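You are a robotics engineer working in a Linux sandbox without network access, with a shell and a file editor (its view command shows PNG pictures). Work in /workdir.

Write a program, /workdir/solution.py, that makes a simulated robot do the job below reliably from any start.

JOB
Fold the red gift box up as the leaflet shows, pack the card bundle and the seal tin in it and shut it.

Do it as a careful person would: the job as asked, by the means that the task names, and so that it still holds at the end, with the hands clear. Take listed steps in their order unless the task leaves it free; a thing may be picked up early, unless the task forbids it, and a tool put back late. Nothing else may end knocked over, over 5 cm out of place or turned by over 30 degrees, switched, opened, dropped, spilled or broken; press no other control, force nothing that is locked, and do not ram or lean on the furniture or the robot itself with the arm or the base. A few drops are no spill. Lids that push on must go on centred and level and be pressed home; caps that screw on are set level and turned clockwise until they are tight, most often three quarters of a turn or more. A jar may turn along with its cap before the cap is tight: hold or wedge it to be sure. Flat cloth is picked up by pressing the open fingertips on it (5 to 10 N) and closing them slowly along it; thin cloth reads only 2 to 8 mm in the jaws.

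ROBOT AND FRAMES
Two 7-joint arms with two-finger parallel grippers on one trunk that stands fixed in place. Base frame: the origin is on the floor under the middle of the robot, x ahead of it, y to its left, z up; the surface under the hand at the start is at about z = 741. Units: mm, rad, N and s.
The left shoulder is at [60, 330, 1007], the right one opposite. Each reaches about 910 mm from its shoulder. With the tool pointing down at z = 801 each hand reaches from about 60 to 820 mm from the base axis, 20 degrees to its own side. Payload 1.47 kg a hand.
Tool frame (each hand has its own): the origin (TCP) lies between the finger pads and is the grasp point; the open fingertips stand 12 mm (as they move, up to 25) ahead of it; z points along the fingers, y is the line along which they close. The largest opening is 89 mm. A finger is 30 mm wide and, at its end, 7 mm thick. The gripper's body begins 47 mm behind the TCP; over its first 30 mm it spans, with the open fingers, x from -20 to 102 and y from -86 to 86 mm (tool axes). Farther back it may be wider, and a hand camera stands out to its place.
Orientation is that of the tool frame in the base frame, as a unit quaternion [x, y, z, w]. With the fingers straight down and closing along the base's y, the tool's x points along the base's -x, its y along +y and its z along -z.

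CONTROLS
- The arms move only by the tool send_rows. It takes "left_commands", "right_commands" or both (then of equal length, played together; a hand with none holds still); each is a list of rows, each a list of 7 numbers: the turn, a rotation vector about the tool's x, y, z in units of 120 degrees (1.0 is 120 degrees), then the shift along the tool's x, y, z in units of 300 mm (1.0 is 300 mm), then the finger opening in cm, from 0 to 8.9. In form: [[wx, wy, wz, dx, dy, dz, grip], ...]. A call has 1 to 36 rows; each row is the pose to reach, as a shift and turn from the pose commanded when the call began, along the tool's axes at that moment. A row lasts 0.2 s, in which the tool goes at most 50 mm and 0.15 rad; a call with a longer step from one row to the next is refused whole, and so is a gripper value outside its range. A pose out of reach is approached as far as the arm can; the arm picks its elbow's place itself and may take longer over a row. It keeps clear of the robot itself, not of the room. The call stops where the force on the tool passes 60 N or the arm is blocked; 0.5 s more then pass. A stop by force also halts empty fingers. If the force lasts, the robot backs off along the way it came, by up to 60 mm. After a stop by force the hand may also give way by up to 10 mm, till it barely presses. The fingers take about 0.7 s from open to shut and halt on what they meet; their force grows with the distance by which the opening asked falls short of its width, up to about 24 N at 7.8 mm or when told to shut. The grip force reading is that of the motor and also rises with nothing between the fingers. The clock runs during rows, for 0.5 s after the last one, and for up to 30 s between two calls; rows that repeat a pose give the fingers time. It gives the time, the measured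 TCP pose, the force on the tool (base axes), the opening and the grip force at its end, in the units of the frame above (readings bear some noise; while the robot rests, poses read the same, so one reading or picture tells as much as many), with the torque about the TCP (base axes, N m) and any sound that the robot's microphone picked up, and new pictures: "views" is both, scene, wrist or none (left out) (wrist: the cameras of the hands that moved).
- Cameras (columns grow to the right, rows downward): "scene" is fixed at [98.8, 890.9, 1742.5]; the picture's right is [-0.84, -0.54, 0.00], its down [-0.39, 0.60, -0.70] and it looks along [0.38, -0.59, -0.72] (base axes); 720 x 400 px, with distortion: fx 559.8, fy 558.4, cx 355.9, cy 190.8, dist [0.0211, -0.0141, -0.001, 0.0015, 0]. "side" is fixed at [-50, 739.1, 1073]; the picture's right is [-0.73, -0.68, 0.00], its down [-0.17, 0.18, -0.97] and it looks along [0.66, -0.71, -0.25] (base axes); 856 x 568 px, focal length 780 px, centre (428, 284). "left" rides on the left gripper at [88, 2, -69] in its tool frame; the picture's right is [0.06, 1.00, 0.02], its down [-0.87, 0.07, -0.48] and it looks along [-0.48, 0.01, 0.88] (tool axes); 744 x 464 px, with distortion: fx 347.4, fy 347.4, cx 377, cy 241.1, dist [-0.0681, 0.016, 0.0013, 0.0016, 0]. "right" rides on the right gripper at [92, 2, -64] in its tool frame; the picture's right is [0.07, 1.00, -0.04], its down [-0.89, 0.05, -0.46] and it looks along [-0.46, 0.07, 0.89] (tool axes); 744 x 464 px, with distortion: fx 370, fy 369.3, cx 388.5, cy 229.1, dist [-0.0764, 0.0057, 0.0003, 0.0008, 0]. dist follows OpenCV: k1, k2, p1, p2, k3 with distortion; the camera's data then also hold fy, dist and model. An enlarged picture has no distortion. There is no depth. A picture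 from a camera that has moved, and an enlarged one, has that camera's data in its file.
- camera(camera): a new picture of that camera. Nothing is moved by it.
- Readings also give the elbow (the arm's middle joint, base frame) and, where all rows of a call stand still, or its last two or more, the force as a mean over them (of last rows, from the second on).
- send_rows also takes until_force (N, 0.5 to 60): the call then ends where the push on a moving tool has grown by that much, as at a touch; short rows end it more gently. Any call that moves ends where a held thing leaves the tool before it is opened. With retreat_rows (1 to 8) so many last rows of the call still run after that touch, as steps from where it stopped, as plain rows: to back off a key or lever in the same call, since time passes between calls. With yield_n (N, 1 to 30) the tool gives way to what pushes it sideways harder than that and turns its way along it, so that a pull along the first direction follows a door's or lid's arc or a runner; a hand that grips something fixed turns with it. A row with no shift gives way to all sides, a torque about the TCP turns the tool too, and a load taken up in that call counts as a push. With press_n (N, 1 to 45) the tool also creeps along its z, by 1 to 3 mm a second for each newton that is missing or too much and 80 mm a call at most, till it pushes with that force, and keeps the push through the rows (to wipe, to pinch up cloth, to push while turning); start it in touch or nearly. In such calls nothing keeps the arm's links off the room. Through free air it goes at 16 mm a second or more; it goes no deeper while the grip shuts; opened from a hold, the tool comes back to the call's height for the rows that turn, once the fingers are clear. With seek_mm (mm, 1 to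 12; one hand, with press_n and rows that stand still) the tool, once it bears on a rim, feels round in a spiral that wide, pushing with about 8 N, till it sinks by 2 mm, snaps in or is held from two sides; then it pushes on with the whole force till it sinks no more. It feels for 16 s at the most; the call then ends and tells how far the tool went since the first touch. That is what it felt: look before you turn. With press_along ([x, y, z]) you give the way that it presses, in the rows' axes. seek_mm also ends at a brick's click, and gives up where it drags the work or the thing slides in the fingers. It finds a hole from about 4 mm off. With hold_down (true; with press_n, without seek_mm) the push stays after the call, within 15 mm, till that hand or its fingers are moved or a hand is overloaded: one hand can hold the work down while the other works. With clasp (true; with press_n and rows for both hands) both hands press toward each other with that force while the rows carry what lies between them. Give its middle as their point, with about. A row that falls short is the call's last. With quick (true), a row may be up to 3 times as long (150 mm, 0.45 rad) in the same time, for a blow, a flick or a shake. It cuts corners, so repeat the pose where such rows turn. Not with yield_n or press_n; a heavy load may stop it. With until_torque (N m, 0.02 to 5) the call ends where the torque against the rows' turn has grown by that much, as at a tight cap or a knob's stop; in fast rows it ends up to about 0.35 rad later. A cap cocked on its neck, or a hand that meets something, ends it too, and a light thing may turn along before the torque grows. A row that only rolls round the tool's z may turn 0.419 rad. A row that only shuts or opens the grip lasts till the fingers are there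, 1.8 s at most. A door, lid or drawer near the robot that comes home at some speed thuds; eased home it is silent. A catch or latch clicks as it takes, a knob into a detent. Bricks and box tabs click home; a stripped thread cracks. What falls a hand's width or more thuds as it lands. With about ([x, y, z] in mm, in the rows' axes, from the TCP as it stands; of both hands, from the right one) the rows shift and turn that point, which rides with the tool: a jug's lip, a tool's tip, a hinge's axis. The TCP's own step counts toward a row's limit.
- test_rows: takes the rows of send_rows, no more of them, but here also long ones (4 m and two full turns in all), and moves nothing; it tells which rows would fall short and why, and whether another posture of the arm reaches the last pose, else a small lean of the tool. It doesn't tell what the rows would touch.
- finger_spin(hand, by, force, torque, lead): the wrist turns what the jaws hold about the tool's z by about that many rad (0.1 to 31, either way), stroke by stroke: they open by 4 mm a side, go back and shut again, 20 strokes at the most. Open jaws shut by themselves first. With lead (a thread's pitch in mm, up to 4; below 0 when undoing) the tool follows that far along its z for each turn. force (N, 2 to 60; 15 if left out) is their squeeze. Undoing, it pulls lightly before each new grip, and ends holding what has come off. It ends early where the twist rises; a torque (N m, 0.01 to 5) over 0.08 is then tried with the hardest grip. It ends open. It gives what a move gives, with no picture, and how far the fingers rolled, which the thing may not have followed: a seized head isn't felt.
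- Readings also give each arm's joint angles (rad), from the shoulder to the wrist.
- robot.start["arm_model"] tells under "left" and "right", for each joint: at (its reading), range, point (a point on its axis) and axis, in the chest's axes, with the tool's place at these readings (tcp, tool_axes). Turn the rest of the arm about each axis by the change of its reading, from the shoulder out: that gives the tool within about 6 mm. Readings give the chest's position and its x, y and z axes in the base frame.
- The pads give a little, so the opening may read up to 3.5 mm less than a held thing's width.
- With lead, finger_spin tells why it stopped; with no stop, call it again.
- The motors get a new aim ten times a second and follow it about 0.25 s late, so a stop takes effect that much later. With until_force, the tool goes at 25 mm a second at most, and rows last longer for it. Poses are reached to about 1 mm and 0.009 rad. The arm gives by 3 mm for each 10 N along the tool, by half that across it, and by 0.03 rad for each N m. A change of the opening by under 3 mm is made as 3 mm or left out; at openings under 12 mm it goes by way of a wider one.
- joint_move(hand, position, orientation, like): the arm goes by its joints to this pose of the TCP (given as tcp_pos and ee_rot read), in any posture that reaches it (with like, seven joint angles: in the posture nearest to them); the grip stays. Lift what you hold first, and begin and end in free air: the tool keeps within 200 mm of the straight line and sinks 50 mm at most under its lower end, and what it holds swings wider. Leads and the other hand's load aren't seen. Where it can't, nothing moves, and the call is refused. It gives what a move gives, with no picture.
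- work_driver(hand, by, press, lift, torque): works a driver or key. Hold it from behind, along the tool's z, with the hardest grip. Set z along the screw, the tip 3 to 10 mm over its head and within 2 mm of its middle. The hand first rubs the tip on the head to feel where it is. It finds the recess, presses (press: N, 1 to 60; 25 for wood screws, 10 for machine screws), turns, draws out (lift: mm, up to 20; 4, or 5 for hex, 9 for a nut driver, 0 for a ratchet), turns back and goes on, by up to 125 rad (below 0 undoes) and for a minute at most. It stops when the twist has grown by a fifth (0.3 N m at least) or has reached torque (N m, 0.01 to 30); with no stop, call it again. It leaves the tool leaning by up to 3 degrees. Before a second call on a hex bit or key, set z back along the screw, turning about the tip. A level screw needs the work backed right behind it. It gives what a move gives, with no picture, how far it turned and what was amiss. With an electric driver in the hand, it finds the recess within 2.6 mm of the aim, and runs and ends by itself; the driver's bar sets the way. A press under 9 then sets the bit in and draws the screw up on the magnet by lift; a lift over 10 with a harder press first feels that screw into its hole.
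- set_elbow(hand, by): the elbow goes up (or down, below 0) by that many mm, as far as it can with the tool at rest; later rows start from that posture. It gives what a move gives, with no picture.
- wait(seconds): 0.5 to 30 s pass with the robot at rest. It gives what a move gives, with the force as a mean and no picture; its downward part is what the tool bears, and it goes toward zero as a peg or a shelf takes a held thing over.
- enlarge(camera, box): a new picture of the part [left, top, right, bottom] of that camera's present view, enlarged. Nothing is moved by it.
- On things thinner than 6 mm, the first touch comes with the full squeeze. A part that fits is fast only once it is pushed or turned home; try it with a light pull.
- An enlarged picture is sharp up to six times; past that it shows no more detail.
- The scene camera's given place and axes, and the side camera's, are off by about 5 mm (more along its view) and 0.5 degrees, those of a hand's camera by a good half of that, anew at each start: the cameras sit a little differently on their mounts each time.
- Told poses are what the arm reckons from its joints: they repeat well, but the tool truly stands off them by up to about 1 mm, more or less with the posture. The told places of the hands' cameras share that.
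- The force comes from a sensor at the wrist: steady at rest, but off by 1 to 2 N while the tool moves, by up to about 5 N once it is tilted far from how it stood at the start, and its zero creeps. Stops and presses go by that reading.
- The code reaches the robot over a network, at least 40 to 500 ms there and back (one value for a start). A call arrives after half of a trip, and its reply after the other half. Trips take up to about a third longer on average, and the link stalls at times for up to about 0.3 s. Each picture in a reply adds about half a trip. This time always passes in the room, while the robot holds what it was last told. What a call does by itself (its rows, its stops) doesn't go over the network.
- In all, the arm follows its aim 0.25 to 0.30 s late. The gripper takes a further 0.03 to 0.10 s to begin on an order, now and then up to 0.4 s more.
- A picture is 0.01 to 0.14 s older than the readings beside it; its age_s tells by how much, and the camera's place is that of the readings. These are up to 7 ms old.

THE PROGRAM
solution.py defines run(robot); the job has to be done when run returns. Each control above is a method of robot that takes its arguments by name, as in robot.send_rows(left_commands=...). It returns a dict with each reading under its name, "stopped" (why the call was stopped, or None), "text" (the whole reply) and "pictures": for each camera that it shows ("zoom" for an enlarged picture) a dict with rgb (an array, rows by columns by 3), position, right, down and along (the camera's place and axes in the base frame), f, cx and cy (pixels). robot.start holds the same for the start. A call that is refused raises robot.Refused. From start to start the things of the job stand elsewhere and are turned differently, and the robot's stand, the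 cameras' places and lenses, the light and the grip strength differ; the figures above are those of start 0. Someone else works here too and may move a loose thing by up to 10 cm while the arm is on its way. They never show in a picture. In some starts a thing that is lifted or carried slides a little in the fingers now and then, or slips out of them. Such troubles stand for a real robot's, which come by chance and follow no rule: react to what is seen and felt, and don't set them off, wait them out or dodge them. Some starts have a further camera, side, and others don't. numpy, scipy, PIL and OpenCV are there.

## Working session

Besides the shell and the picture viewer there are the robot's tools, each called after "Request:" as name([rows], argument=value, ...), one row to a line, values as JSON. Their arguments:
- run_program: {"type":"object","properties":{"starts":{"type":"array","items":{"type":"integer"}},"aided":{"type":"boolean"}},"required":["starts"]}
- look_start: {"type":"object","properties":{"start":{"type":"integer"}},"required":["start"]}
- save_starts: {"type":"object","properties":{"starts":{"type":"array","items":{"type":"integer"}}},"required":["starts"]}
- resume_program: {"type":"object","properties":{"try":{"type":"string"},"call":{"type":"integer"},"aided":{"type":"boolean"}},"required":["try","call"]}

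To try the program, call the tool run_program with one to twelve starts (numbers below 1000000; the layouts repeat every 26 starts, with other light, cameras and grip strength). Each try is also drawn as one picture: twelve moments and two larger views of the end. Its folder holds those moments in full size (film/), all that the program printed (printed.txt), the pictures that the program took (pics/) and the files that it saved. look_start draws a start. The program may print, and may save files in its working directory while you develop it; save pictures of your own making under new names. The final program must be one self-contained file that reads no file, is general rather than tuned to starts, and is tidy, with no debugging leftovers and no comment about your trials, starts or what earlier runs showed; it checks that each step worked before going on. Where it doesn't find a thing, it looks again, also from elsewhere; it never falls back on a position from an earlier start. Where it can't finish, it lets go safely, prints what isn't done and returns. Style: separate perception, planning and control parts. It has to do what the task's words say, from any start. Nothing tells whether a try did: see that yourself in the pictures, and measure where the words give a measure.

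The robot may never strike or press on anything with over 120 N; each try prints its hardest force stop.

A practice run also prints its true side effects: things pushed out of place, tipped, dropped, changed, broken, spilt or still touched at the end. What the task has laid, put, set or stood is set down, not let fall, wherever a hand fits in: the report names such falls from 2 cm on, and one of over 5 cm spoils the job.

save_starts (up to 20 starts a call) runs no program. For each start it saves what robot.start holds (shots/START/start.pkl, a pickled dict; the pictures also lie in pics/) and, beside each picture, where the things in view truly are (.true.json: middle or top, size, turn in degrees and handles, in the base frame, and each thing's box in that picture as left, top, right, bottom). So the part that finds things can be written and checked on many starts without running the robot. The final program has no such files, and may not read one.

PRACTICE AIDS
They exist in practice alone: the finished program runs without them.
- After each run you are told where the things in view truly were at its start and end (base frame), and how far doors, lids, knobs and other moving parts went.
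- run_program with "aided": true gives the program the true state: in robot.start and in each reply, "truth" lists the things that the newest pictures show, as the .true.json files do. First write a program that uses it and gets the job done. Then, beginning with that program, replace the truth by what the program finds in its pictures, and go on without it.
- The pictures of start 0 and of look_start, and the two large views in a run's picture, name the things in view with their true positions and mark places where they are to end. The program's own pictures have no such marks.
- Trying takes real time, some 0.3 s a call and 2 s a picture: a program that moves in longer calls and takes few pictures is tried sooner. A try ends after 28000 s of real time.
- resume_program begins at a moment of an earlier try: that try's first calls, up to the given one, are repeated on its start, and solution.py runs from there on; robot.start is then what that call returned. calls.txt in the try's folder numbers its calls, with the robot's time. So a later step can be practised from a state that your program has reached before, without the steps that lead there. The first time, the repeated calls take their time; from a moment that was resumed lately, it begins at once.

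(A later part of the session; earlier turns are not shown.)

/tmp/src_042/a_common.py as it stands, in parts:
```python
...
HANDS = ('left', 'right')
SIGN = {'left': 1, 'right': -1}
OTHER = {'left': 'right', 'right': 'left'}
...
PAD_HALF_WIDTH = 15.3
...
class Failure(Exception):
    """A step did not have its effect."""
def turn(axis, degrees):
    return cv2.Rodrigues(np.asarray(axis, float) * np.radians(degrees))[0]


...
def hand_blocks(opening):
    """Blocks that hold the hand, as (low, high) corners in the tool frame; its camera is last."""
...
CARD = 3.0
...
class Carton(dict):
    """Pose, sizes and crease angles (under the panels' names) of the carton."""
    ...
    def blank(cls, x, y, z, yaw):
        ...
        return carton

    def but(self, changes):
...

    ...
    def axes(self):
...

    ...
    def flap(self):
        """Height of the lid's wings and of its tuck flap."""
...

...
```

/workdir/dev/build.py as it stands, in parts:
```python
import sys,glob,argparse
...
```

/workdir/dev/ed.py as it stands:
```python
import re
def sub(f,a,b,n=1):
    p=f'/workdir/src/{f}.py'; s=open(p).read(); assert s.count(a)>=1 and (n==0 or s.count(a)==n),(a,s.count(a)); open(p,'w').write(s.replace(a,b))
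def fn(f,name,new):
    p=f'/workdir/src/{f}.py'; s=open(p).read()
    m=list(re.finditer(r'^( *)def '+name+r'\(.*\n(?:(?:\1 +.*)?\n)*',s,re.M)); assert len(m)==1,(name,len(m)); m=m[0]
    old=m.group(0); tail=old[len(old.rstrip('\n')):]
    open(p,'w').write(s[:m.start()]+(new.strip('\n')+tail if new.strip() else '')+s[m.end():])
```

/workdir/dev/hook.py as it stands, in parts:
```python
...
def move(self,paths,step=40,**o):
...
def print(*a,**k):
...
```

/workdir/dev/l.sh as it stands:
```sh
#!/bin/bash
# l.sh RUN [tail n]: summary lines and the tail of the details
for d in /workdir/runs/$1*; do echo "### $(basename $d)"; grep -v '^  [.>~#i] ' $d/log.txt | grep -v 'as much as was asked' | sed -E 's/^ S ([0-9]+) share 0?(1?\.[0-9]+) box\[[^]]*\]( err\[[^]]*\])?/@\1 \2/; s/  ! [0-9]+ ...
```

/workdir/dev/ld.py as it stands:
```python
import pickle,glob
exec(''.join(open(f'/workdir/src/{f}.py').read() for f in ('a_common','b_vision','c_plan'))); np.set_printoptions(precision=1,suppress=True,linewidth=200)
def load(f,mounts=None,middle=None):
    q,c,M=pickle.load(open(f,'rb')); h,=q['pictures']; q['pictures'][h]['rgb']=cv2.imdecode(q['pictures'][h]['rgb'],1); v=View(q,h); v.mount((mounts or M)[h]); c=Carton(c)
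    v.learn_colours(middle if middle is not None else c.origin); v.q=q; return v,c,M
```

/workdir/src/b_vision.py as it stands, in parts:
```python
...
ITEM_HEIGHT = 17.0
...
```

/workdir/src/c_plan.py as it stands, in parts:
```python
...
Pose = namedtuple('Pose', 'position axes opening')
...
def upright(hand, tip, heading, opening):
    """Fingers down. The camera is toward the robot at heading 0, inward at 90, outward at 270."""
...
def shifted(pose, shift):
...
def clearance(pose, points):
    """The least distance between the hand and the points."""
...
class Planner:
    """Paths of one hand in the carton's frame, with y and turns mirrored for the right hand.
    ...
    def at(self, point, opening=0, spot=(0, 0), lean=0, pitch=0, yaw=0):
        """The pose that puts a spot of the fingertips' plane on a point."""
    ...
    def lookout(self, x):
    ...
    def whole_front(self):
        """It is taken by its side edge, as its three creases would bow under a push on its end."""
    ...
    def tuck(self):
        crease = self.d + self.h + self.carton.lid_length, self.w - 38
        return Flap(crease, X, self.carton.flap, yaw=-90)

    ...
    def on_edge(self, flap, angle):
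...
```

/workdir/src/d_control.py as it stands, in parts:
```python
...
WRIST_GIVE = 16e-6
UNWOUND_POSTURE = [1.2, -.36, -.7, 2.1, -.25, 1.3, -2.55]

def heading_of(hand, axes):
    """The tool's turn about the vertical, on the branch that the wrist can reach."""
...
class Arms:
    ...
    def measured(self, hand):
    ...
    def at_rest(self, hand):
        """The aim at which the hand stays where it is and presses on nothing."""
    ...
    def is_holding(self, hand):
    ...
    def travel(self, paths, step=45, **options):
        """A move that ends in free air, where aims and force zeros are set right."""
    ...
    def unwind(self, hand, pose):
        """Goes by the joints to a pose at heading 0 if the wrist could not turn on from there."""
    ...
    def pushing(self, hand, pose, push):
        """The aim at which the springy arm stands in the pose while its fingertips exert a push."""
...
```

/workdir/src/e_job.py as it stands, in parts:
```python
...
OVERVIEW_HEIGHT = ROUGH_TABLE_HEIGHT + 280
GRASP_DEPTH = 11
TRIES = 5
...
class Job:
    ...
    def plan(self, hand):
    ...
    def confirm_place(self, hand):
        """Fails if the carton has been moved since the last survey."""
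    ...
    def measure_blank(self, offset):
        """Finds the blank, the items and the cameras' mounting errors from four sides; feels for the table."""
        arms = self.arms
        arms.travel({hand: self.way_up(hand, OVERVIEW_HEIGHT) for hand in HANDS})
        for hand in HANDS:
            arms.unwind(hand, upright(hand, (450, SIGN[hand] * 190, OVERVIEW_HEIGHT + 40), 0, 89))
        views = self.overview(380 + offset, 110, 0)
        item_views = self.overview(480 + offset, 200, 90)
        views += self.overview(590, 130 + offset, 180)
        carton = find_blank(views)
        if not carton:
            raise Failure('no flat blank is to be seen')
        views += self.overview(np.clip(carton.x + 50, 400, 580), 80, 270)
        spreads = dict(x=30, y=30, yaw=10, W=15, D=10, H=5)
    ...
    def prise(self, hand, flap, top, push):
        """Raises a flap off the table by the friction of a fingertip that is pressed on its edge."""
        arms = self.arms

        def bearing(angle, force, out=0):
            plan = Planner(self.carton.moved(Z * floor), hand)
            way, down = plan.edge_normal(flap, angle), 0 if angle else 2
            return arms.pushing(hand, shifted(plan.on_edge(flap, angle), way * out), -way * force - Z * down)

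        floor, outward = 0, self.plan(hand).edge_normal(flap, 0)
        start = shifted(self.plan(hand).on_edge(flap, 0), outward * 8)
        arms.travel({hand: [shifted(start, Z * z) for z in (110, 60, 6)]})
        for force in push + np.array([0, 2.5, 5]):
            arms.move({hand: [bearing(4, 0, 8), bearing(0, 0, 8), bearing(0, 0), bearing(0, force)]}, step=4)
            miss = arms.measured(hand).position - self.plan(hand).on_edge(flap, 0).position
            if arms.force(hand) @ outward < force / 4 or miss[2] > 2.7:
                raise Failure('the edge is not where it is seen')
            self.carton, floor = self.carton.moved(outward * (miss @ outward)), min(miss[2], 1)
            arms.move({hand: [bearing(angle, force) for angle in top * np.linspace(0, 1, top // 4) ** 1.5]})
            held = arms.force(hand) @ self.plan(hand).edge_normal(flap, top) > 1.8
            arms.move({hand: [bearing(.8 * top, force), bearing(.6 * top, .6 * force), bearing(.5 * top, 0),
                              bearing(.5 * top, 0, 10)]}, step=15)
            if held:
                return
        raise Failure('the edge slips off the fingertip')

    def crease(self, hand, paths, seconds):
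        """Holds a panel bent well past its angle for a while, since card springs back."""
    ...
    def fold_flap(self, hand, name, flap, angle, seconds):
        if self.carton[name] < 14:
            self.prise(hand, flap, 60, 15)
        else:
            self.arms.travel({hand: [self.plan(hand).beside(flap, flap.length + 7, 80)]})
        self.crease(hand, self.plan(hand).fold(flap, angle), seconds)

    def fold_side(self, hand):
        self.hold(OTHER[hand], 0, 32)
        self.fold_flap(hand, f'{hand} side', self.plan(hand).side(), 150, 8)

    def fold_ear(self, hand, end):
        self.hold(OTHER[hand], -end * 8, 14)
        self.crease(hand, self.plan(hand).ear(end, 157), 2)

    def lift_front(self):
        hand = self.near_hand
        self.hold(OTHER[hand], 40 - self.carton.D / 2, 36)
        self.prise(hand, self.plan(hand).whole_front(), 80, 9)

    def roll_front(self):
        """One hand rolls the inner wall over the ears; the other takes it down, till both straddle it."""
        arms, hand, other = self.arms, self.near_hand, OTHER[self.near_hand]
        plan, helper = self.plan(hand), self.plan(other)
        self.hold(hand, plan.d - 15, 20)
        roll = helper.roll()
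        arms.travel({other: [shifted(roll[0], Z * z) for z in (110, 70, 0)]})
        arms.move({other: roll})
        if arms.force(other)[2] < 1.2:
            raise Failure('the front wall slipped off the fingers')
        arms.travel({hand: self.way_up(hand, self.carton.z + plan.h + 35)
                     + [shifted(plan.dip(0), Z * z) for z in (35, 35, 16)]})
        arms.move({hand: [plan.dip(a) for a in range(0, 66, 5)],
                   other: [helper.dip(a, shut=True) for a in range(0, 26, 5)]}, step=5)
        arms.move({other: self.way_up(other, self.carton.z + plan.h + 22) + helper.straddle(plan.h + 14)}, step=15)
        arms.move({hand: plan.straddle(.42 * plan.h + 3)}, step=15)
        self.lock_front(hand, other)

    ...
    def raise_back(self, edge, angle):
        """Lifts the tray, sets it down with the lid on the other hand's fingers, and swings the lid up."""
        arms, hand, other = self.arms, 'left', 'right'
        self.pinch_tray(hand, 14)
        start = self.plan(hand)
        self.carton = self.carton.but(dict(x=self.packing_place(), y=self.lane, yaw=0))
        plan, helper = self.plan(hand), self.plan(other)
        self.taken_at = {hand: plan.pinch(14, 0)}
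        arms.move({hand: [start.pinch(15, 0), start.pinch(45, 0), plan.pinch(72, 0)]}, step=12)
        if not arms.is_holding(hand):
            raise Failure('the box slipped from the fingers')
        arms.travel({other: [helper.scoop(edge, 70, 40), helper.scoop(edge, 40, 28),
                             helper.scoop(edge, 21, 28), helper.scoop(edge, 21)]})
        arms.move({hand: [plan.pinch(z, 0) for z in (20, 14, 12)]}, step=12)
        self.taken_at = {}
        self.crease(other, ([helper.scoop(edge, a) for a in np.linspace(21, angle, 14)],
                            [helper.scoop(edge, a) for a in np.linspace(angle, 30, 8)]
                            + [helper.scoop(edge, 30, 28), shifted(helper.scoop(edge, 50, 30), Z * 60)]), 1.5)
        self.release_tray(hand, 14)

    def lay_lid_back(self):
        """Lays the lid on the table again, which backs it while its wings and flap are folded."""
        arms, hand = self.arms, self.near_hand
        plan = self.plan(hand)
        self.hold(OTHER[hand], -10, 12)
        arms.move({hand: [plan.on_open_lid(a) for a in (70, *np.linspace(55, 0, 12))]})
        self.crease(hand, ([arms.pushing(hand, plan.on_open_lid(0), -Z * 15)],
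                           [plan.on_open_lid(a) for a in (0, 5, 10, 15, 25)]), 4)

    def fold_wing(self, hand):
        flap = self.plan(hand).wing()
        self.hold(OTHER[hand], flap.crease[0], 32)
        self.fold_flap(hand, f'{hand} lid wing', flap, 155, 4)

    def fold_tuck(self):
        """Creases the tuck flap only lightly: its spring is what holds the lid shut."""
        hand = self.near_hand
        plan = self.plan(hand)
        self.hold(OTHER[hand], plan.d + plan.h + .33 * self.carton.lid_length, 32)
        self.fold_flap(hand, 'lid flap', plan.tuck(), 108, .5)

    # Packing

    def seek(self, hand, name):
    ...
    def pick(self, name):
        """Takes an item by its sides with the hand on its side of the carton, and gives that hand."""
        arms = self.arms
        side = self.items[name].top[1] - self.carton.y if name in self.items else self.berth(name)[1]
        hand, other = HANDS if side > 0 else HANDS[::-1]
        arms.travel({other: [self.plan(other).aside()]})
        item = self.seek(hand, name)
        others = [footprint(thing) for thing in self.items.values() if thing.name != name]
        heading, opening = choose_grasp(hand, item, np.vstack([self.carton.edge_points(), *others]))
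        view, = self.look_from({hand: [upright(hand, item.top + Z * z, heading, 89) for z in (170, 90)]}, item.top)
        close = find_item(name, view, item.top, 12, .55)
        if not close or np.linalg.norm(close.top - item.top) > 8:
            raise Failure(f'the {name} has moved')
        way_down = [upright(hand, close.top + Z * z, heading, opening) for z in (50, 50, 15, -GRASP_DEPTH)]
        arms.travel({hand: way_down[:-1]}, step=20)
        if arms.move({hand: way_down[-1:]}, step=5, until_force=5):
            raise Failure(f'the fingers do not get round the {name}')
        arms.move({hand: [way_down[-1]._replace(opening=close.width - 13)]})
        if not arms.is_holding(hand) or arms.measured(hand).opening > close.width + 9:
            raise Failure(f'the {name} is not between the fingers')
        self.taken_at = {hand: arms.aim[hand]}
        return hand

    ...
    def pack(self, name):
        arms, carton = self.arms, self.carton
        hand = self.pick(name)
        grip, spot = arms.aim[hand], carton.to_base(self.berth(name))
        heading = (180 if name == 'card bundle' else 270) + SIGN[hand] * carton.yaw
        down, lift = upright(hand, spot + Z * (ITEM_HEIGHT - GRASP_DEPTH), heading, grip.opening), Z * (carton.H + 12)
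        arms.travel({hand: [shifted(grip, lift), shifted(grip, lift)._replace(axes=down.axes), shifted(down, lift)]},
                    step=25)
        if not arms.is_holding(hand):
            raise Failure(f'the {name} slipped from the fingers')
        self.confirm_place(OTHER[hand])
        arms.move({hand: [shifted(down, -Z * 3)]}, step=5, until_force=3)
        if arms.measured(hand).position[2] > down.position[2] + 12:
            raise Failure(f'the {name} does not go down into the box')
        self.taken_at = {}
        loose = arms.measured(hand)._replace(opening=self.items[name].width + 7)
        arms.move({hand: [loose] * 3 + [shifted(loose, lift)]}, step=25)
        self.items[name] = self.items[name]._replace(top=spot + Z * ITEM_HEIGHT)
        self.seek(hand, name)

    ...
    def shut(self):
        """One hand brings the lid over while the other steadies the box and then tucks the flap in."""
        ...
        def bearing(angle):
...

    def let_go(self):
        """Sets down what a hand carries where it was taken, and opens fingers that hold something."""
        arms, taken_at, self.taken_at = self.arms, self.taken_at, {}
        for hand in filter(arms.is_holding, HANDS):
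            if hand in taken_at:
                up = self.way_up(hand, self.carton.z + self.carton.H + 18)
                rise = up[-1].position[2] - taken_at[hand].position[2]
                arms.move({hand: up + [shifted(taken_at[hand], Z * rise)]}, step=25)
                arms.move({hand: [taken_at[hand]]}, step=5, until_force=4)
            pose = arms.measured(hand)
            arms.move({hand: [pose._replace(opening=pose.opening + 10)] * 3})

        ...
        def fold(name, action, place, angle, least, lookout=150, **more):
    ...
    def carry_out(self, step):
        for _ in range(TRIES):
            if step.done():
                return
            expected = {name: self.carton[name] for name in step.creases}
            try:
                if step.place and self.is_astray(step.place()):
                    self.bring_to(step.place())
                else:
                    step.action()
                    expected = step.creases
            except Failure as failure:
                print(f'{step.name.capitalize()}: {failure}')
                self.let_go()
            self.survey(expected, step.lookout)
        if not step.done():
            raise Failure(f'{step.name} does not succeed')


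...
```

```bash
cd /workdir && python - <<'E'
import sys; sys.path.insert(0,'dev')
from ed import *
sub('d_control','UNWOUND_POSTURE = [1.2, -.36, -.7, 2.1, -.25, 1.3, -2.55]','USUAL_POSTURE = [.9, 0, -.4, 2.05, 0, 1.2]')
fn('d_control','unwind','''
    def is_flipped(self, hand):
        """Near the trunk the shoulder may flip into a posture that cannot reach far."""
        swivel, tilt = self.reply[f'{hand}_joint angles'][:2]
        return swivel > 1.5 and tilt < 0

    def is_wound(self, hand):
        """The wrist is so far round that it could not turn the hand through all its headings."""
        return self.reply[f'{hand}_joint angles'][6] > 0 and abs(heading_of(hand, self.aim[hand].axes)) < 60

    def take_usual_posture(self, hand, pose):
        wrist = np.radians(heading_of(hand, pose.axes)) - 2.6
        try:
            self.reply = self.robot.joint_move(
                hand=hand, position=pose.position.tolist(), like=[*USUAL_POSTURE, float(wrist)],
                orientation=Rotation.from_matrix(pose.axes).as_quat().tolist())
        except self.robot.Refused as refusal:
            print(f'The {hand} arm keeps its posture: {refusal}')
        self.aim[hand] = self.at_rest(hand)
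''')
sub('e_job','''        for hand in HANDS:
            arms.unwind(hand, upright(''','''        for hand in filter(arms.is_wound, HANDS):
            arms.take_usual_posture(hand, upright(''')
sub('e_job','''            try:
                if step.place and''','''            try:
                self.right_shoulders()
                if step.place and''')
sub('e_job','''    def let_go(self):''','''    def right_shoulders(self):
        arms = self.arms
        for hand in filter(arms.is_flipped, HANDS):
            aim = arms.aim[hand]
            near = aim._replace(position=np.array([440, SIGN[hand] * 170, aim.position[2] + 30]))
            arms.travel({hand: [near]})
            arms.take_usual_posture(hand, near)
            arms.travel({hand: [aim]})

    def let_go(self):''')
sub('e_job','right_shoulders','mend_postures',2)
fn('c_plan','hold','''
    def hold(self, x, y=None):
        """On a flat panel, leaning outward to leave room for the other hand."""
        return self.at((x, self.w - 27 if y is None else y, CARD), spot=(0, PAD_HALF_WIDTH), lean=15)
''')
sub('c_plan','self.carton.lid_length, self.w - 38','self.carton.lid_length, 38')
fn('e_job','hold','''
    def hold(self, hand, force, x, y=None):
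        """Pins a flat panel to the table, after a last look from the other hand."""
        arms, pose = self.arms, self.plan(hand).hold(x, y)
        arms.travel({hand: [shifted(pose, Z * 150), shifted(pose, Z * 70)]})
        self.confirm_place(OTHER[hand])
        arms.travel({hand: [shifted(pose, Z * 8)]}, step=25)
        arms.move({hand: [pose, arms.pushing(hand, pose, -Z * force)]}, step=3)
''')
sub('e_job','self.hold(OTHER[hand], 0, 32)','self.hold(OTHER[hand], 32, 0)')
sub('e_job','self.hold(OTHER[hand], -end * 8, 14)','self.hold(OTHER[hand], 14, -end * 8)')
sub('e_job','self.hold(OTHER[hand], 40 - self.carton.D / 2, 36)','self.hold(OTHER[hand], 38, 40 - self.carton.D / 2, 30)')
sub('e_job','whole_front(), 80, 9)','whole_front(), 80, 10.5)')
sub('e_job','self.hold(hand, plan.d - 15, 20)','self.hold(hand, 20, plan.d - 15)')
sub('e_job','self.hold(OTHER[hand], -10, 12)','self.hold(OTHER[hand], 12, -10)')
sub('e_job','self.hold(OTHER[hand], flap.crease[0], 32)','self.hold(OTHER[hand], 32, flap.crease[0])')
sub('e_job','self.hold(OTHER[hand], plan.d + plan.h + .33 * self.carton.lid_length, 32)','self.hold(OTHER[hand], 34, plan.tuck().crease[0] - 92, 18 - plan.tuck().crease[1])')
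sub('e_job','''            arms.move({hand: [bearing(4, 0, 8), bearing(0, 0, 8), bearing(0, 0), bearing(0, force)]}, step=4)
''','''            arms.travel({hand: [shifted(start, Z * 4)]}, step=20)
            arms.move({hand: [bearing(0, 0, 5), bearing(0, 0), bearing(0, force)]}, step=2.5)
''')
sub('e_job','for z in (110, 60, 6)]','for z in (110, 60, 30)]')
sub('e_job','if self.carton[name] < 14:','if self.carton[name] < 22:')
E
python - <<'E'
exec(open('/workdir/dev/ld.py').read())
# hand-to-hand clearance for the new holds
def pts(p): 
    return np.vstack([np.array(list(product(*np.linspace(*b,7).T))) for b in hand_blocks(p.opening)])@p.axes.T+p.position
for W,D,H in ((149,117,44),(177,140,52)):
    c=Carton.blank(420,0,740,0).but(dict(W=W,D=D,H=H)); L,R=Planner(c,'left'),Planner(c,'right')
    h=R.hold(L.tuck().crease[0]-92,18-38); print('tuck',min(clearance(h,pts(p)) for p in L.fold(L.tuck(),108)[0]), 'lookout',[round(clearance(shifted(h,Z*z),pts(L.lookout(x)))) for z in (150,70,0) for x in (-10,250)],
      'way',[round(clearance(h,pts(Pose(L.lookout(-10).position*(1-u)+shifted(L.on_edge(L.tuck(),0),Z*110).position*u,turn(Z,-90*u)@L.lookout(0).axes,0)))) for u in np.linspace(0,1,9)])
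    h=R.hold(40-D/2,30); print('front',min(clearance(h,pts(L.on_edge(L.whole_front(),a))) for a in range(0,81,10)),[round(clearance(h,pts(Pose(L.lookout(150).position*(1-u)+shifted(L.on_edge(L.whole_front(),0),Z*110).position*u,L.lookout(0).axes,0)))) for u in np.linspace(0,1,9)])
E
```

```text
tuck 0.0 lookout [18, 12, 22, 16, 35, 32] way [35, 12, 0, 0, 0, 0, 0, 0, 28]
front 19.65750536028378 [98, 79, 61, 56, 54, 52, 49, 47, 58]
tuck 0.0 lookout [61, 0, 62, 0, 68, 15] way [68, 32, 1, 0, 0, 0, 0, 0, 36]
front 37.08653268449884 [105, 83, 65, 61, 61, 60, 59, 60, 78]
```

```bash
cd /workdir && cat >> dev/ld.py <<'E'
def pts(p): 
    return np.vstack([np.array(list(product(*np.linspace(*b,9).T))) for b in hand_blocks(p.opening)])@p.axes.T+p.position
def gap(a,b): return round(min(clearance(a,pts(b)),clearance(b,pts(a))))
E
python - <<'E'
exec(open('/workdir/dev/ld.py').read())
for W,D,H in ((149,117,44),(177,140,52)):
  for y,back,pitch in ((W/2-27,.67*(D-9),0),(0,92,0),(0,92,-6),(5,95,-6),(10,92,0)):
    c=Carton.blank(420,0,740,0).but(dict(W=W,D=D,H=H)); L,R=Planner(c,'left'),Planner(c,'right')
    h=R.at((L.tuck().crease[0]-back,y,3),spot=(0,PAD_HALF_WIDTH),lean=15,pitch=pitch); print(y,pitch,'tuck',min(gap(h,p) for p in L.fold(L.tuck(),108)[0]), 'lookout',[gap(shifted(h,Z*z),L.lookout(x)) for z in (150,70,0) for x in (-10,250)],
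      'way',[gap(h,Pose(L.lookout(-10).position*(1-u)+shifted(L.on_edge(L.tuck(),0),Z*110).position*u,turn(Z,-90*u)@L.lookout(0).axes,0)) for u in np.linspace(0,1,9)])
E
```

```text
47.5 0 tuck 0 lookout [68, 44, 86, 66, 102, 83] way [102, 79, 62, 48, 37, 29, 23, 20, 32]
0 0 tuck 0 lookout [21, 15, 36, 33, 53, 51] way [53, 32, 14, 2, 0, 0, 0, 0, 28]
0 -6 tuck 0 lookout [13, 27, 29, 45, 40, 63] way [40, 24, 14, 2, 0, 0, 0, 20, 47]
5 -6 tuck 0 lookout [17, 32, 31, 50, 43, 68] way [43, 29, 19, 7, 0, 0, 2, 24, 50]
10 0 tuck 0 lookout [27, 23, 45, 42, 62, 60] way [62, 41, 23, 12, 1, 0, 0, 10, 31]
61.5 0 tuck 12 lookout [96, 43, 112, 76, 127, 94] way [127, 97, 75, 62, 51, 42, 36, 39, 59]
0 0 tuck 0 lookout [62, 0, 68, 16, 78, 34] way [78, 44, 16, 2, 0, 0, 0, 2, 36]
0 -6 tuck 0 lookout [47, 9, 50, 26, 60, 44] way [60, 33, 16, 3, 0, 0, 0, 22, 55]
5 -6 tuck 0 lookout [46, 14, 52, 32, 63, 49] way [63, 38, 20, 7, 0, 0, 2, 26, 58]
10 0 tuck 0 lookout [64, 2, 73, 26, 85, 44] way [85, 51, 25, 12, 1, 0, 0, 10, 38]
```

```bash
cd /workdir && python - <<'E'
import sys; sys.path.insert(0,'dev')
from ed import *
fn('c_plan','hold','''
    def hold(self, x, y=None, pitch=0):
        """On a flat panel, leaning outward to leave room for the other hand."""
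        return self.at((x, y or self.w - 27, CARD), spot=(0, PAD_HALF_WIDTH), lean=15, pitch=pitch)
''')
sub('e_job','def hold(self, hand, force, x, y=None):','def hold(self, hand, force, *place):')
sub('e_job','.hold(x, y)','.hold(*place)')
fn('e_job','fold_tuck','''
    def fold_tuck(self):
        """Creases the tuck flap only lightly: its spring is what holds the lid shut."""
        hand = self.near_hand
        flap = self.plan(hand).tuck()
        self.arms.travel({hand: [self.plan(hand).lookout(270)]})
        self.hold(OTHER[hand], 34, flap.crease[0] - 93, 5, -8)
        self.fold_flap(hand, 'lid flap', flap, 108, .5)
''')
E
python dev/build.py --run 045_start1 --first 13 --strict 2
```

```text
resume 045_start1 183
```

Request:
resume_program(try="045_start1", call=183, aided=true)

```text
start 1: the program ran to its end; ended at 761 s after 109 calls; force stops 1, the hardest at 74 N; side effects: none; picture: runs/046_start1/film.png
truly, at the start (base frame, mm): red gift box middle [486.0, -21.0, 738.0], turned -74.0 degrees; card bundle middle [534.0, 280.0, 744.0], turned 27.0 degrees; red gift box inside top [488.0, -20.0, 739.0], turned -74.0 degrees; seal tin middle [488.0, -236.0, 745.0], turned -62.0 degrees; red gift box right front ear middle [433.0, -151.0, 738.0], turned to -0.0 degrees (shut 90.0, open 0.0); red gift box right side middle [517.0, -128.0, 738.0], turned to 0.0 degrees (shut 90.0, open 0.0); red gift box front wall middle [408.0, -43.0, 738.0], turned to -0.0 degrees (shut 90.0, open 0.0); red gift box wall top middle [383.0, -50.0, 738.0], turned to -0.0 degrees (shut 90.0, open 0.0); red gift box inner wall middle [359.0, -57.0, 738.0], turned to -0.0 degrees (shut 90.0, open 0.0); red gift box right back ear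 middle [594.0, -105.0, 738.0], turned to 0.0 degrees (shut 90.0, open 0.0); red gift box back wall middle [564.0, 1.0, 738.0], turned to -0.0 degrees (shut 90.0, open 0.0); red gift box left side middle [456.0, 86.0, 738.0], turned to 0.0 degrees (shut 90.0, open 0.0); red gift box left front ear middle [372.0, 62.0, 738.0], turned to -0.0 degrees (shut 90.0, open 0.0); red gift box left back ear middle [533.0, 108.0, 738.0], turned to 0.0 degrees (shut 90.0, open 0.0); red gift box right lid wing middle [668.0, -73.0, 738.0], turned to 0.0 degrees (shut 90.0, open 0.0); red gift box lid middle [637.0, 22.0, 738.0], turned to -0.0 degrees (shut 90.0, open 0.0)
truly, at the end (base frame, mm): red gift box middle [433.0, -1.0, 738.0], turned -91.0 degrees; card bundle middle [436.0, 40.0, 747.0], turned -1.0 degrees; red gift box inside top [435.0, -1.0, 739.0], turned -91.0 degrees; seal tin middle [437.0, -34.0, 748.0], turned -139.0 degrees; red gift box right back ear middle [488.0, -65.0, 760.0], turned to 89.4 degrees (shut 90.0, open 0.0); red gift box left back ear middle [489.0, 62.0, 760.0], turned to 89.4 degrees (shut 90.0, open 0.0); red gift box back wall middle [493.0, -2.0, 760.0], turned to 87.2 degrees (shut 90.0, open 0.0); red gift box lid middle [440.0, -1.0, 782.0], turned to 93.5 degrees (shut 90.0, open 0.0); red gift box right lid wing middle [437.0, -85.0, 766.0], turned to 89.0 degrees (shut 90.0, open 0.0); red gift box left lid wing middle [439.0, 83.0, 766.0], turned to 89.7 degrees (shut 90.0, open 0.0); red gift box right side middle [432.0, -90.0, 760.0], turned to 89.6 degrees (shut 90.0, open 0.0); red gift box left side middle [434.0, 88.0, 760.0], turned to 89.6 degrees (shut 90.0, open 0.0); red gift box wall top middle [377.0, 0.0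, 783.0], turned to 88.8 degrees (shut 90.0, open 0.0); red gift box left front ear middle [378.0, 57.0, 760.0], turned to 89.6 degrees (shut 90.0, open 0.0); red gift box lid flap middle [386.0, -1.0, 763.0], turned to 86.0 degrees (shut 90.0, open 0.0); red gift box inner wall middle [381.0, 0.0, 761.0], turned to 90.3 degrees (shut 90.0, open 0.0)
truly, parts that move: red gift box right front ear turns from 90 (shut) to 0 (open) degrees: -0 at the start, -25.6 to 153.1 on the way, 89.6 at the end; red gift box right side turns from 90 (shut) to 0 (open) degrees: 0 at the start, 0 to 145.1 on the way, 89.6 at the end; red gift box front wall turns from 90 (shut) to 0 (open) degrees: -0 at the start, -0 to 92.4 on the way, 89.3 at the end; red gift box wall top turns from 90 (shut) to 0 (open) degrees: -0 at the start, -0 to 97.3 on the way, 88.8 at the end; red gift box inner wall turns from 90 (shut) to 0 (open) degrees: -0 at the start, -0 to 108.8 on the way, 90.3 at the end; red gift box right back ear turns from 90 (shut) to 0 (open) degrees: 0 at the start, -25.6 to 156.7 on the way, 89.4 at the end; red gift box back wall turns from 90 (shut) to 0 (open) degrees: -0 at the start, -0.1 to 91 on the way, 87.2 at the end; red gift box left side turns from 90 (shut) to 0 (open) degrees: 0 at the start, 0 to 145 on the way, 89.6 at the end
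Packing the card bundle: the card bundle slipped from the fingers
END True shutting the lid
```

```bash
cd /workdir && dev/l.sh 046; sed -n '/== 13/,/== 14/p' runs/046*/log.txt | cut -c1-140
```

```text
### 046_start1
 | 13:  bring 419 0 @194 .93 wt=90(90) bw=10(9) ls=90(89) llw=91(86) lbe=91(89) rs=90(89) rlw=90(87) rbe=89(90) @210 .91 lf=55(58)  | 14: @223 .98 fw=89(88) iw=90(90) lf=52(54) lfe=90(92) rfe=90(92)  | 15: 
 PRINT Packing the card bundle: the card bundle slipped from the fingers
@238 .97 
 RETRY packing the card bundle
@256 .96  | 16: @273 .97  | 17: @291 .89 bw=87(89) l=94(89) lf=86(90) 
END True shutting the lid t 757.0 real 314
== 13 the lid flap call 183 t 480.6 real 0
  . 184 mend_postures+5 l[  4.8 171.2 256. ] F[-0.9 -1.   0.3] w0
  . 186 mend_postures+7 l[-10.6  73.2 226.2] F[ 0.2 -0.1  0. ] w0
 bring 419 0
  . 187 pinch_tray+2 l[-55.3  -0.   60.2] F[-0.3  0.2  0.4] w30 r[139.6 -74.7 224.9] F[-0.1  0.2  0.1] w0
  > 189 pinch_tray+5 l[-55.5   0.   25.5] F[-0.5 -0.   1.8] w10
  > 190 bring_to+5 l[-56.    0.2  25.6] F[ 0.4 -0.2  0. ] w10
  > 191 release_tray+2 l[-55.   -0.2 101. ] F[ 0.  -0.3 -0.4] w30
  . 192 survey+4 l[240.9  72.6 224.6] F[ 0.   0.  -0.2] w0 r[241.1 -73.6 225.5] F[ 0.   0.1 -0.1] w0
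 S 194 share 0.93 box[418.9  -0.7  -0.3] err[-0.1  1.3 -0.3] wt=90(90) bw=10(9) ls=90(89) llw=91(86) lbe=91(89) rs=90(89) rlw=90(87) rbe=89(
  . 195 fold_tuck+4 r[241.7 -73.5 225.3] F[ 0.1 -0.1 -0.1] w0
  . 196 hold+3 l[117.   -9.7  77.6] F[-0.3 -0.2  0.2] w0
  . 198 hold+5 l[117.9  -9.2  14.6] F[ 0.4  0.3 -0.1] w0
  > 199 hold+6 l[118.3  -9.2   6. ] F[ 0.5 -0.9 32.9] w0
  . 200 prise+11 r[271.8 -36.3  30.8] F[0.1 0.  0.1] w0
  . 201 prise+13 r[270.8 -38.5   4.4] F[-0.1  0.2  0. ] w0
  > 202 prise+14 r[262.8 -37.5   0.2] F[11.9 -1.5  4. ] w0
  > 203 prise+19 r[241.3 -39.9  21.7] F[ 5.4 -0.6  3.2] w0
  > 204 prise+21 r[269.1 -37.2  23.1] F[-0.1 -0.1 -0.1] w0
  > 205 fold_flap+5 r[220.8 -37.1  27.6] F[4.1 0.5 0.1] w0
  > 207 fold_flap+5 r[271.9 -37.4  42.9] F[-0.1 -0.3 -0.3] w0
  . 208 survey+4 l[242.6  74.1 224.6] F[ 0.1 -0.1 -0.1] w0 r[243.5 -73.9 223.6] F[ 0.  -0.4  0. ] w0
 S 210 share 0.91 box[417.7   1.8  -1.4] err[ 0.7  0.8 -0.4] lf=55(58)
== 14 the back wall call 210 t 544.7 real 81
```

```bash
cd /workdir && sed -n '/== 15/,/== 17/p' runs/046*/log.txt | cut -c1-150; cat runs/046*/printed.txt | tail -5
```

```text
== 15 packing the card bundle call 223 t 583.2 real 134
  . 224 pick+5 r[  66.8 -189.2  234.6] F[-0.4 -0.1 -0. ] w0
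  . 225 seek+8 l[120.3 283.9 251.4] F[0.2 0.3 0. ] w89
  i card bundle (array([533.9, 281. , 753. ]), 26, 48.0, 0.88) ([534.0, 280.0, 744.0], 27.0, 48.0)
  . 227 pick+9 l[ 94.6 282.7 107. ] F[-0.5  0.1  0.4] w89
  i card bundle (array([534.4, 281. , 753. ]), 27, 48.0, 0.96) ([534.0, 280.0, 744.0], 27.0, 48.0)
  . 229 pick+14 l[ 96.3 282.8  32. ] F[ 0.6  0.  -0.1] w76
  > 230 pick+15 l[ 96.2 282.8   5.8] F[-0.1 -0.1  0.2] w76
  > 231 pick+17 l[ 96.5 283.2   0.5] F[-0.3  0.   1.2] w48
  ~ 232 stopped in row 6 (left hand): the held thing left the tool
  . 233 pack+6 l[ 3.5 40.8 65.2] F[-0.1 -0.1 -0.4] w35
  # 235 box[435.2  -0.9  -0.6] err[ 1.2  1.1 -0.6] bw=44 l=3
 PRINT Packing the card bundle: the card bundle slipped from the fingers
  . 236 survey+4 l[-30.2  74.5 225.4] F[ 0.  -0.4  0.5] w0 r[-30.1 -73.9 225.3] F[0.3 0.1 0.1] w0
 S 238 share 0.97 box[435.8  -0.8  -0.5] err[ 1.8  1.2 -0.5]
 RETRY packing the card bundle
  # 239 box[435.8  -0.8  -0.5] err[ 1.8  1.2 -0.5]
  . 240 pick+5 r[  66.3 -189.8  235.3] F[-0.2  0.   0. ] w0
  . 241 seek+8 l[120.6 283.5 252.3] F[-0.5  0.2 -0.2] w89
  i card bundle (array([532.4, 279.5, 753. ]), 17, 48.0, 0.95) ([532.0, 279.0, 744.0], 17.0, 48.0)
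  . 243 pick+9 l[ 94.2 281.5 107.9] F[0.8 0.  0.1] w89
  i card bundle (array([532.9, 279.5, 753. ]), 17, 47.5, 0.96) ([532.0, 279.0, 744.0], 17.0, 48.0)
  . 245 pick+14 l[ 95.4 281.5  31.7] F[-0.4  0.1  0.1] w76
  > 246 pick+15 l[ 95.7 281.1   5.7] F[ 0.3  0.2 -0.2] w76
  > 247 pick+17 l[ 95.7 280.8   0.7] F[-0.1  0.2  1.5] w48
  . 248 pack+6 l[ 4.2 41.2 66.5] F[ 0.   0.3 -0.7] w48
  > 250 pack+11 l[ 4.  40.6  7.5] F[-0.3 -0.1 -0.4] w48
  > 251 pack+16 l[ 4.3 40.8 66.4] F[ 0.2 -0.1  0.2] w55
  . 252 seek+8 l[ 28.8  40.9 255.9] F[ 0.1 -0.4  0.5] w89
  i card bundle (array([439.1,  41.2, 756. ]), 0, 48.0, 1.25) ([439.0, 40.0, 747.0], 0.0, 48.0)
  . 254 survey+4 l[-29.7  74.6 224.4] F[ 0.4 -0.1  0.2] w0 r[-30.8 -73.8 225. ] F[ 0.1 -0.1  0.1] w0
 S 256 share 0.96 box[435.6  -0.7  -0.6] err[ 1.6  1.3 -0.6]
== 16 packing the seal tin call 256 t 654.9 real 201
  . 257 pick+5 l[ 62.2 190.7 234.9] F[ 0.2  0.1 -0.3] w0
  . 258 seek+8 r[  80.  -236.3  252.3] F[-0.1  0.  -0.2] w89
  i seal tin (array([ 486.9, -235.5,  753. ]), 6, 44.5, 1.12) ([488.0, -236.0, 745.0], -62.0, 46.0)
  . 260 pick+9 r[  52.9 -234.5  106.9] F[0.2 0.  0.3] w89
  i seal tin (array([ 487.4, -236. ,  753. ]), 15, 45.0, 1.13) ([488.0, -236.0, 745.0], -62.0, 46.0)
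  . 262 pick+14 r[  53.8 -234.8   31.6] F[-0.3  0.  -0.3] w73
  > 263 pick+15 r[  54.1 -235.     5.5] F[ 0.2 -0.1  0.2] w73
  > 264 pick+17 r[  54.3 -235.1    0.3] F[ 0.2 -0.   0.4] w46
  . 265 pack+6 r[  3.6 -34.6  66.7] F[ 0.2 -0.2 -0.1] w46
  > 267 pack+11 r[  4.1 -34.    7.4] F[0.  0.1 0.3] w46
  > 268 pack+16 r[  4.3 -34.2  65.9] F[-0.1  0.1  0.1] w51
  . 269 seek+8 r[ 29.1 -33.  255.6] F[0.  0.  0.2] w89
  i seal tin (array([439.3, -33.7, 756. ]), 8, 53.0, 1.15) ([439.0, -35.0, 748.0], -138.0, 46.0)
  . 271 survey+4 l[-30.8  73.7 225.3] F[-0.4  0.7 -0.1] w0 r[-29.3 -74.3 224.7] F[0.1 0.2 0. ] w0
 S 273 share 0.97 box[435.8  -0.9  -0.5] err[ 1.8  1.1 -0.5]
== 17 shutting the lid call 273 t 695.6 real 236
Packing the card bundle: the card bundle slipped from the fingers
END True shutting the lid
```

```bash
cd /workdir && python - <<'E'
import sys; sys.path.insert(0,'dev')
from ed import *
sub('e_job','GRASP_DEPTH = 11','GRASP_DEPTH = 13')
sub('e_job','''        way_down = [upright(hand, close.top + Z * z, heading, opening) for z in (50, 50, 15, -GRASP_DEPTH)]
        arms.travel({hand: way_down[:-1]}, step=20)
        if arms.move({hand: way_down[-1:]}, step=5, until_force=5):
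            raise Failure(f'the fingers do not get round the {name}')
        arms.move({hand: [way_down[-1]._replace(opening=close.width - 13)]})
''','''        grasp = upright(hand, close.top - Z * GRASP_DEPTH, heading, close.width)._replace(opening=opening)
        arms.travel({hand: [shifted(grasp, Z * z) for z in (60, 60, 25)]}, step=20)
        if arms.move({hand: [grasp]}, step=5, until_force=5):
            raise Failure(f'the fingers do not get round the {name}')
        arms.move({hand: [grasp._replace(opening=close.width - 15)]})
''')
sub('e_job','''        down, lift = upright(hand, spot + Z * (ITEM_HEIGHT - GRASP_DEPTH), heading, grip.opening), Z * (carton.H + 12)
''','''        width, lift = arms.measured(hand).opening, Z * (carton.H + 9)
        down = upright(hand, spot + Z * (ITEM_HEIGHT - GRASP_DEPTH), heading, width)._replace(opening=grip.opening)
''')
sub('e_job','''        if not arms.is_holding(hand):
            raise Failure(f'the {name} slipped from the fingers')
        self.confirm_place(OTHER[hand])
        arms.move({hand: [shifted(down, -Z * 3)]}, step=5, until_force=3)
''','''        self.confirm_place(OTHER[hand])
        if arms.is_holding(hand):
            arms.move({hand: [shifted(down, -Z * 4)]}, step=5, until_force=3)
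        if not arms.is_holding(hand):
            raise Failure(f'the {name} slipped from the fingers')
''')
sub('e_job','opening=self.items[name].width + 7','opening=width + 7')
E
python dev/build.py --strict 3
```

```text
(no output)
```

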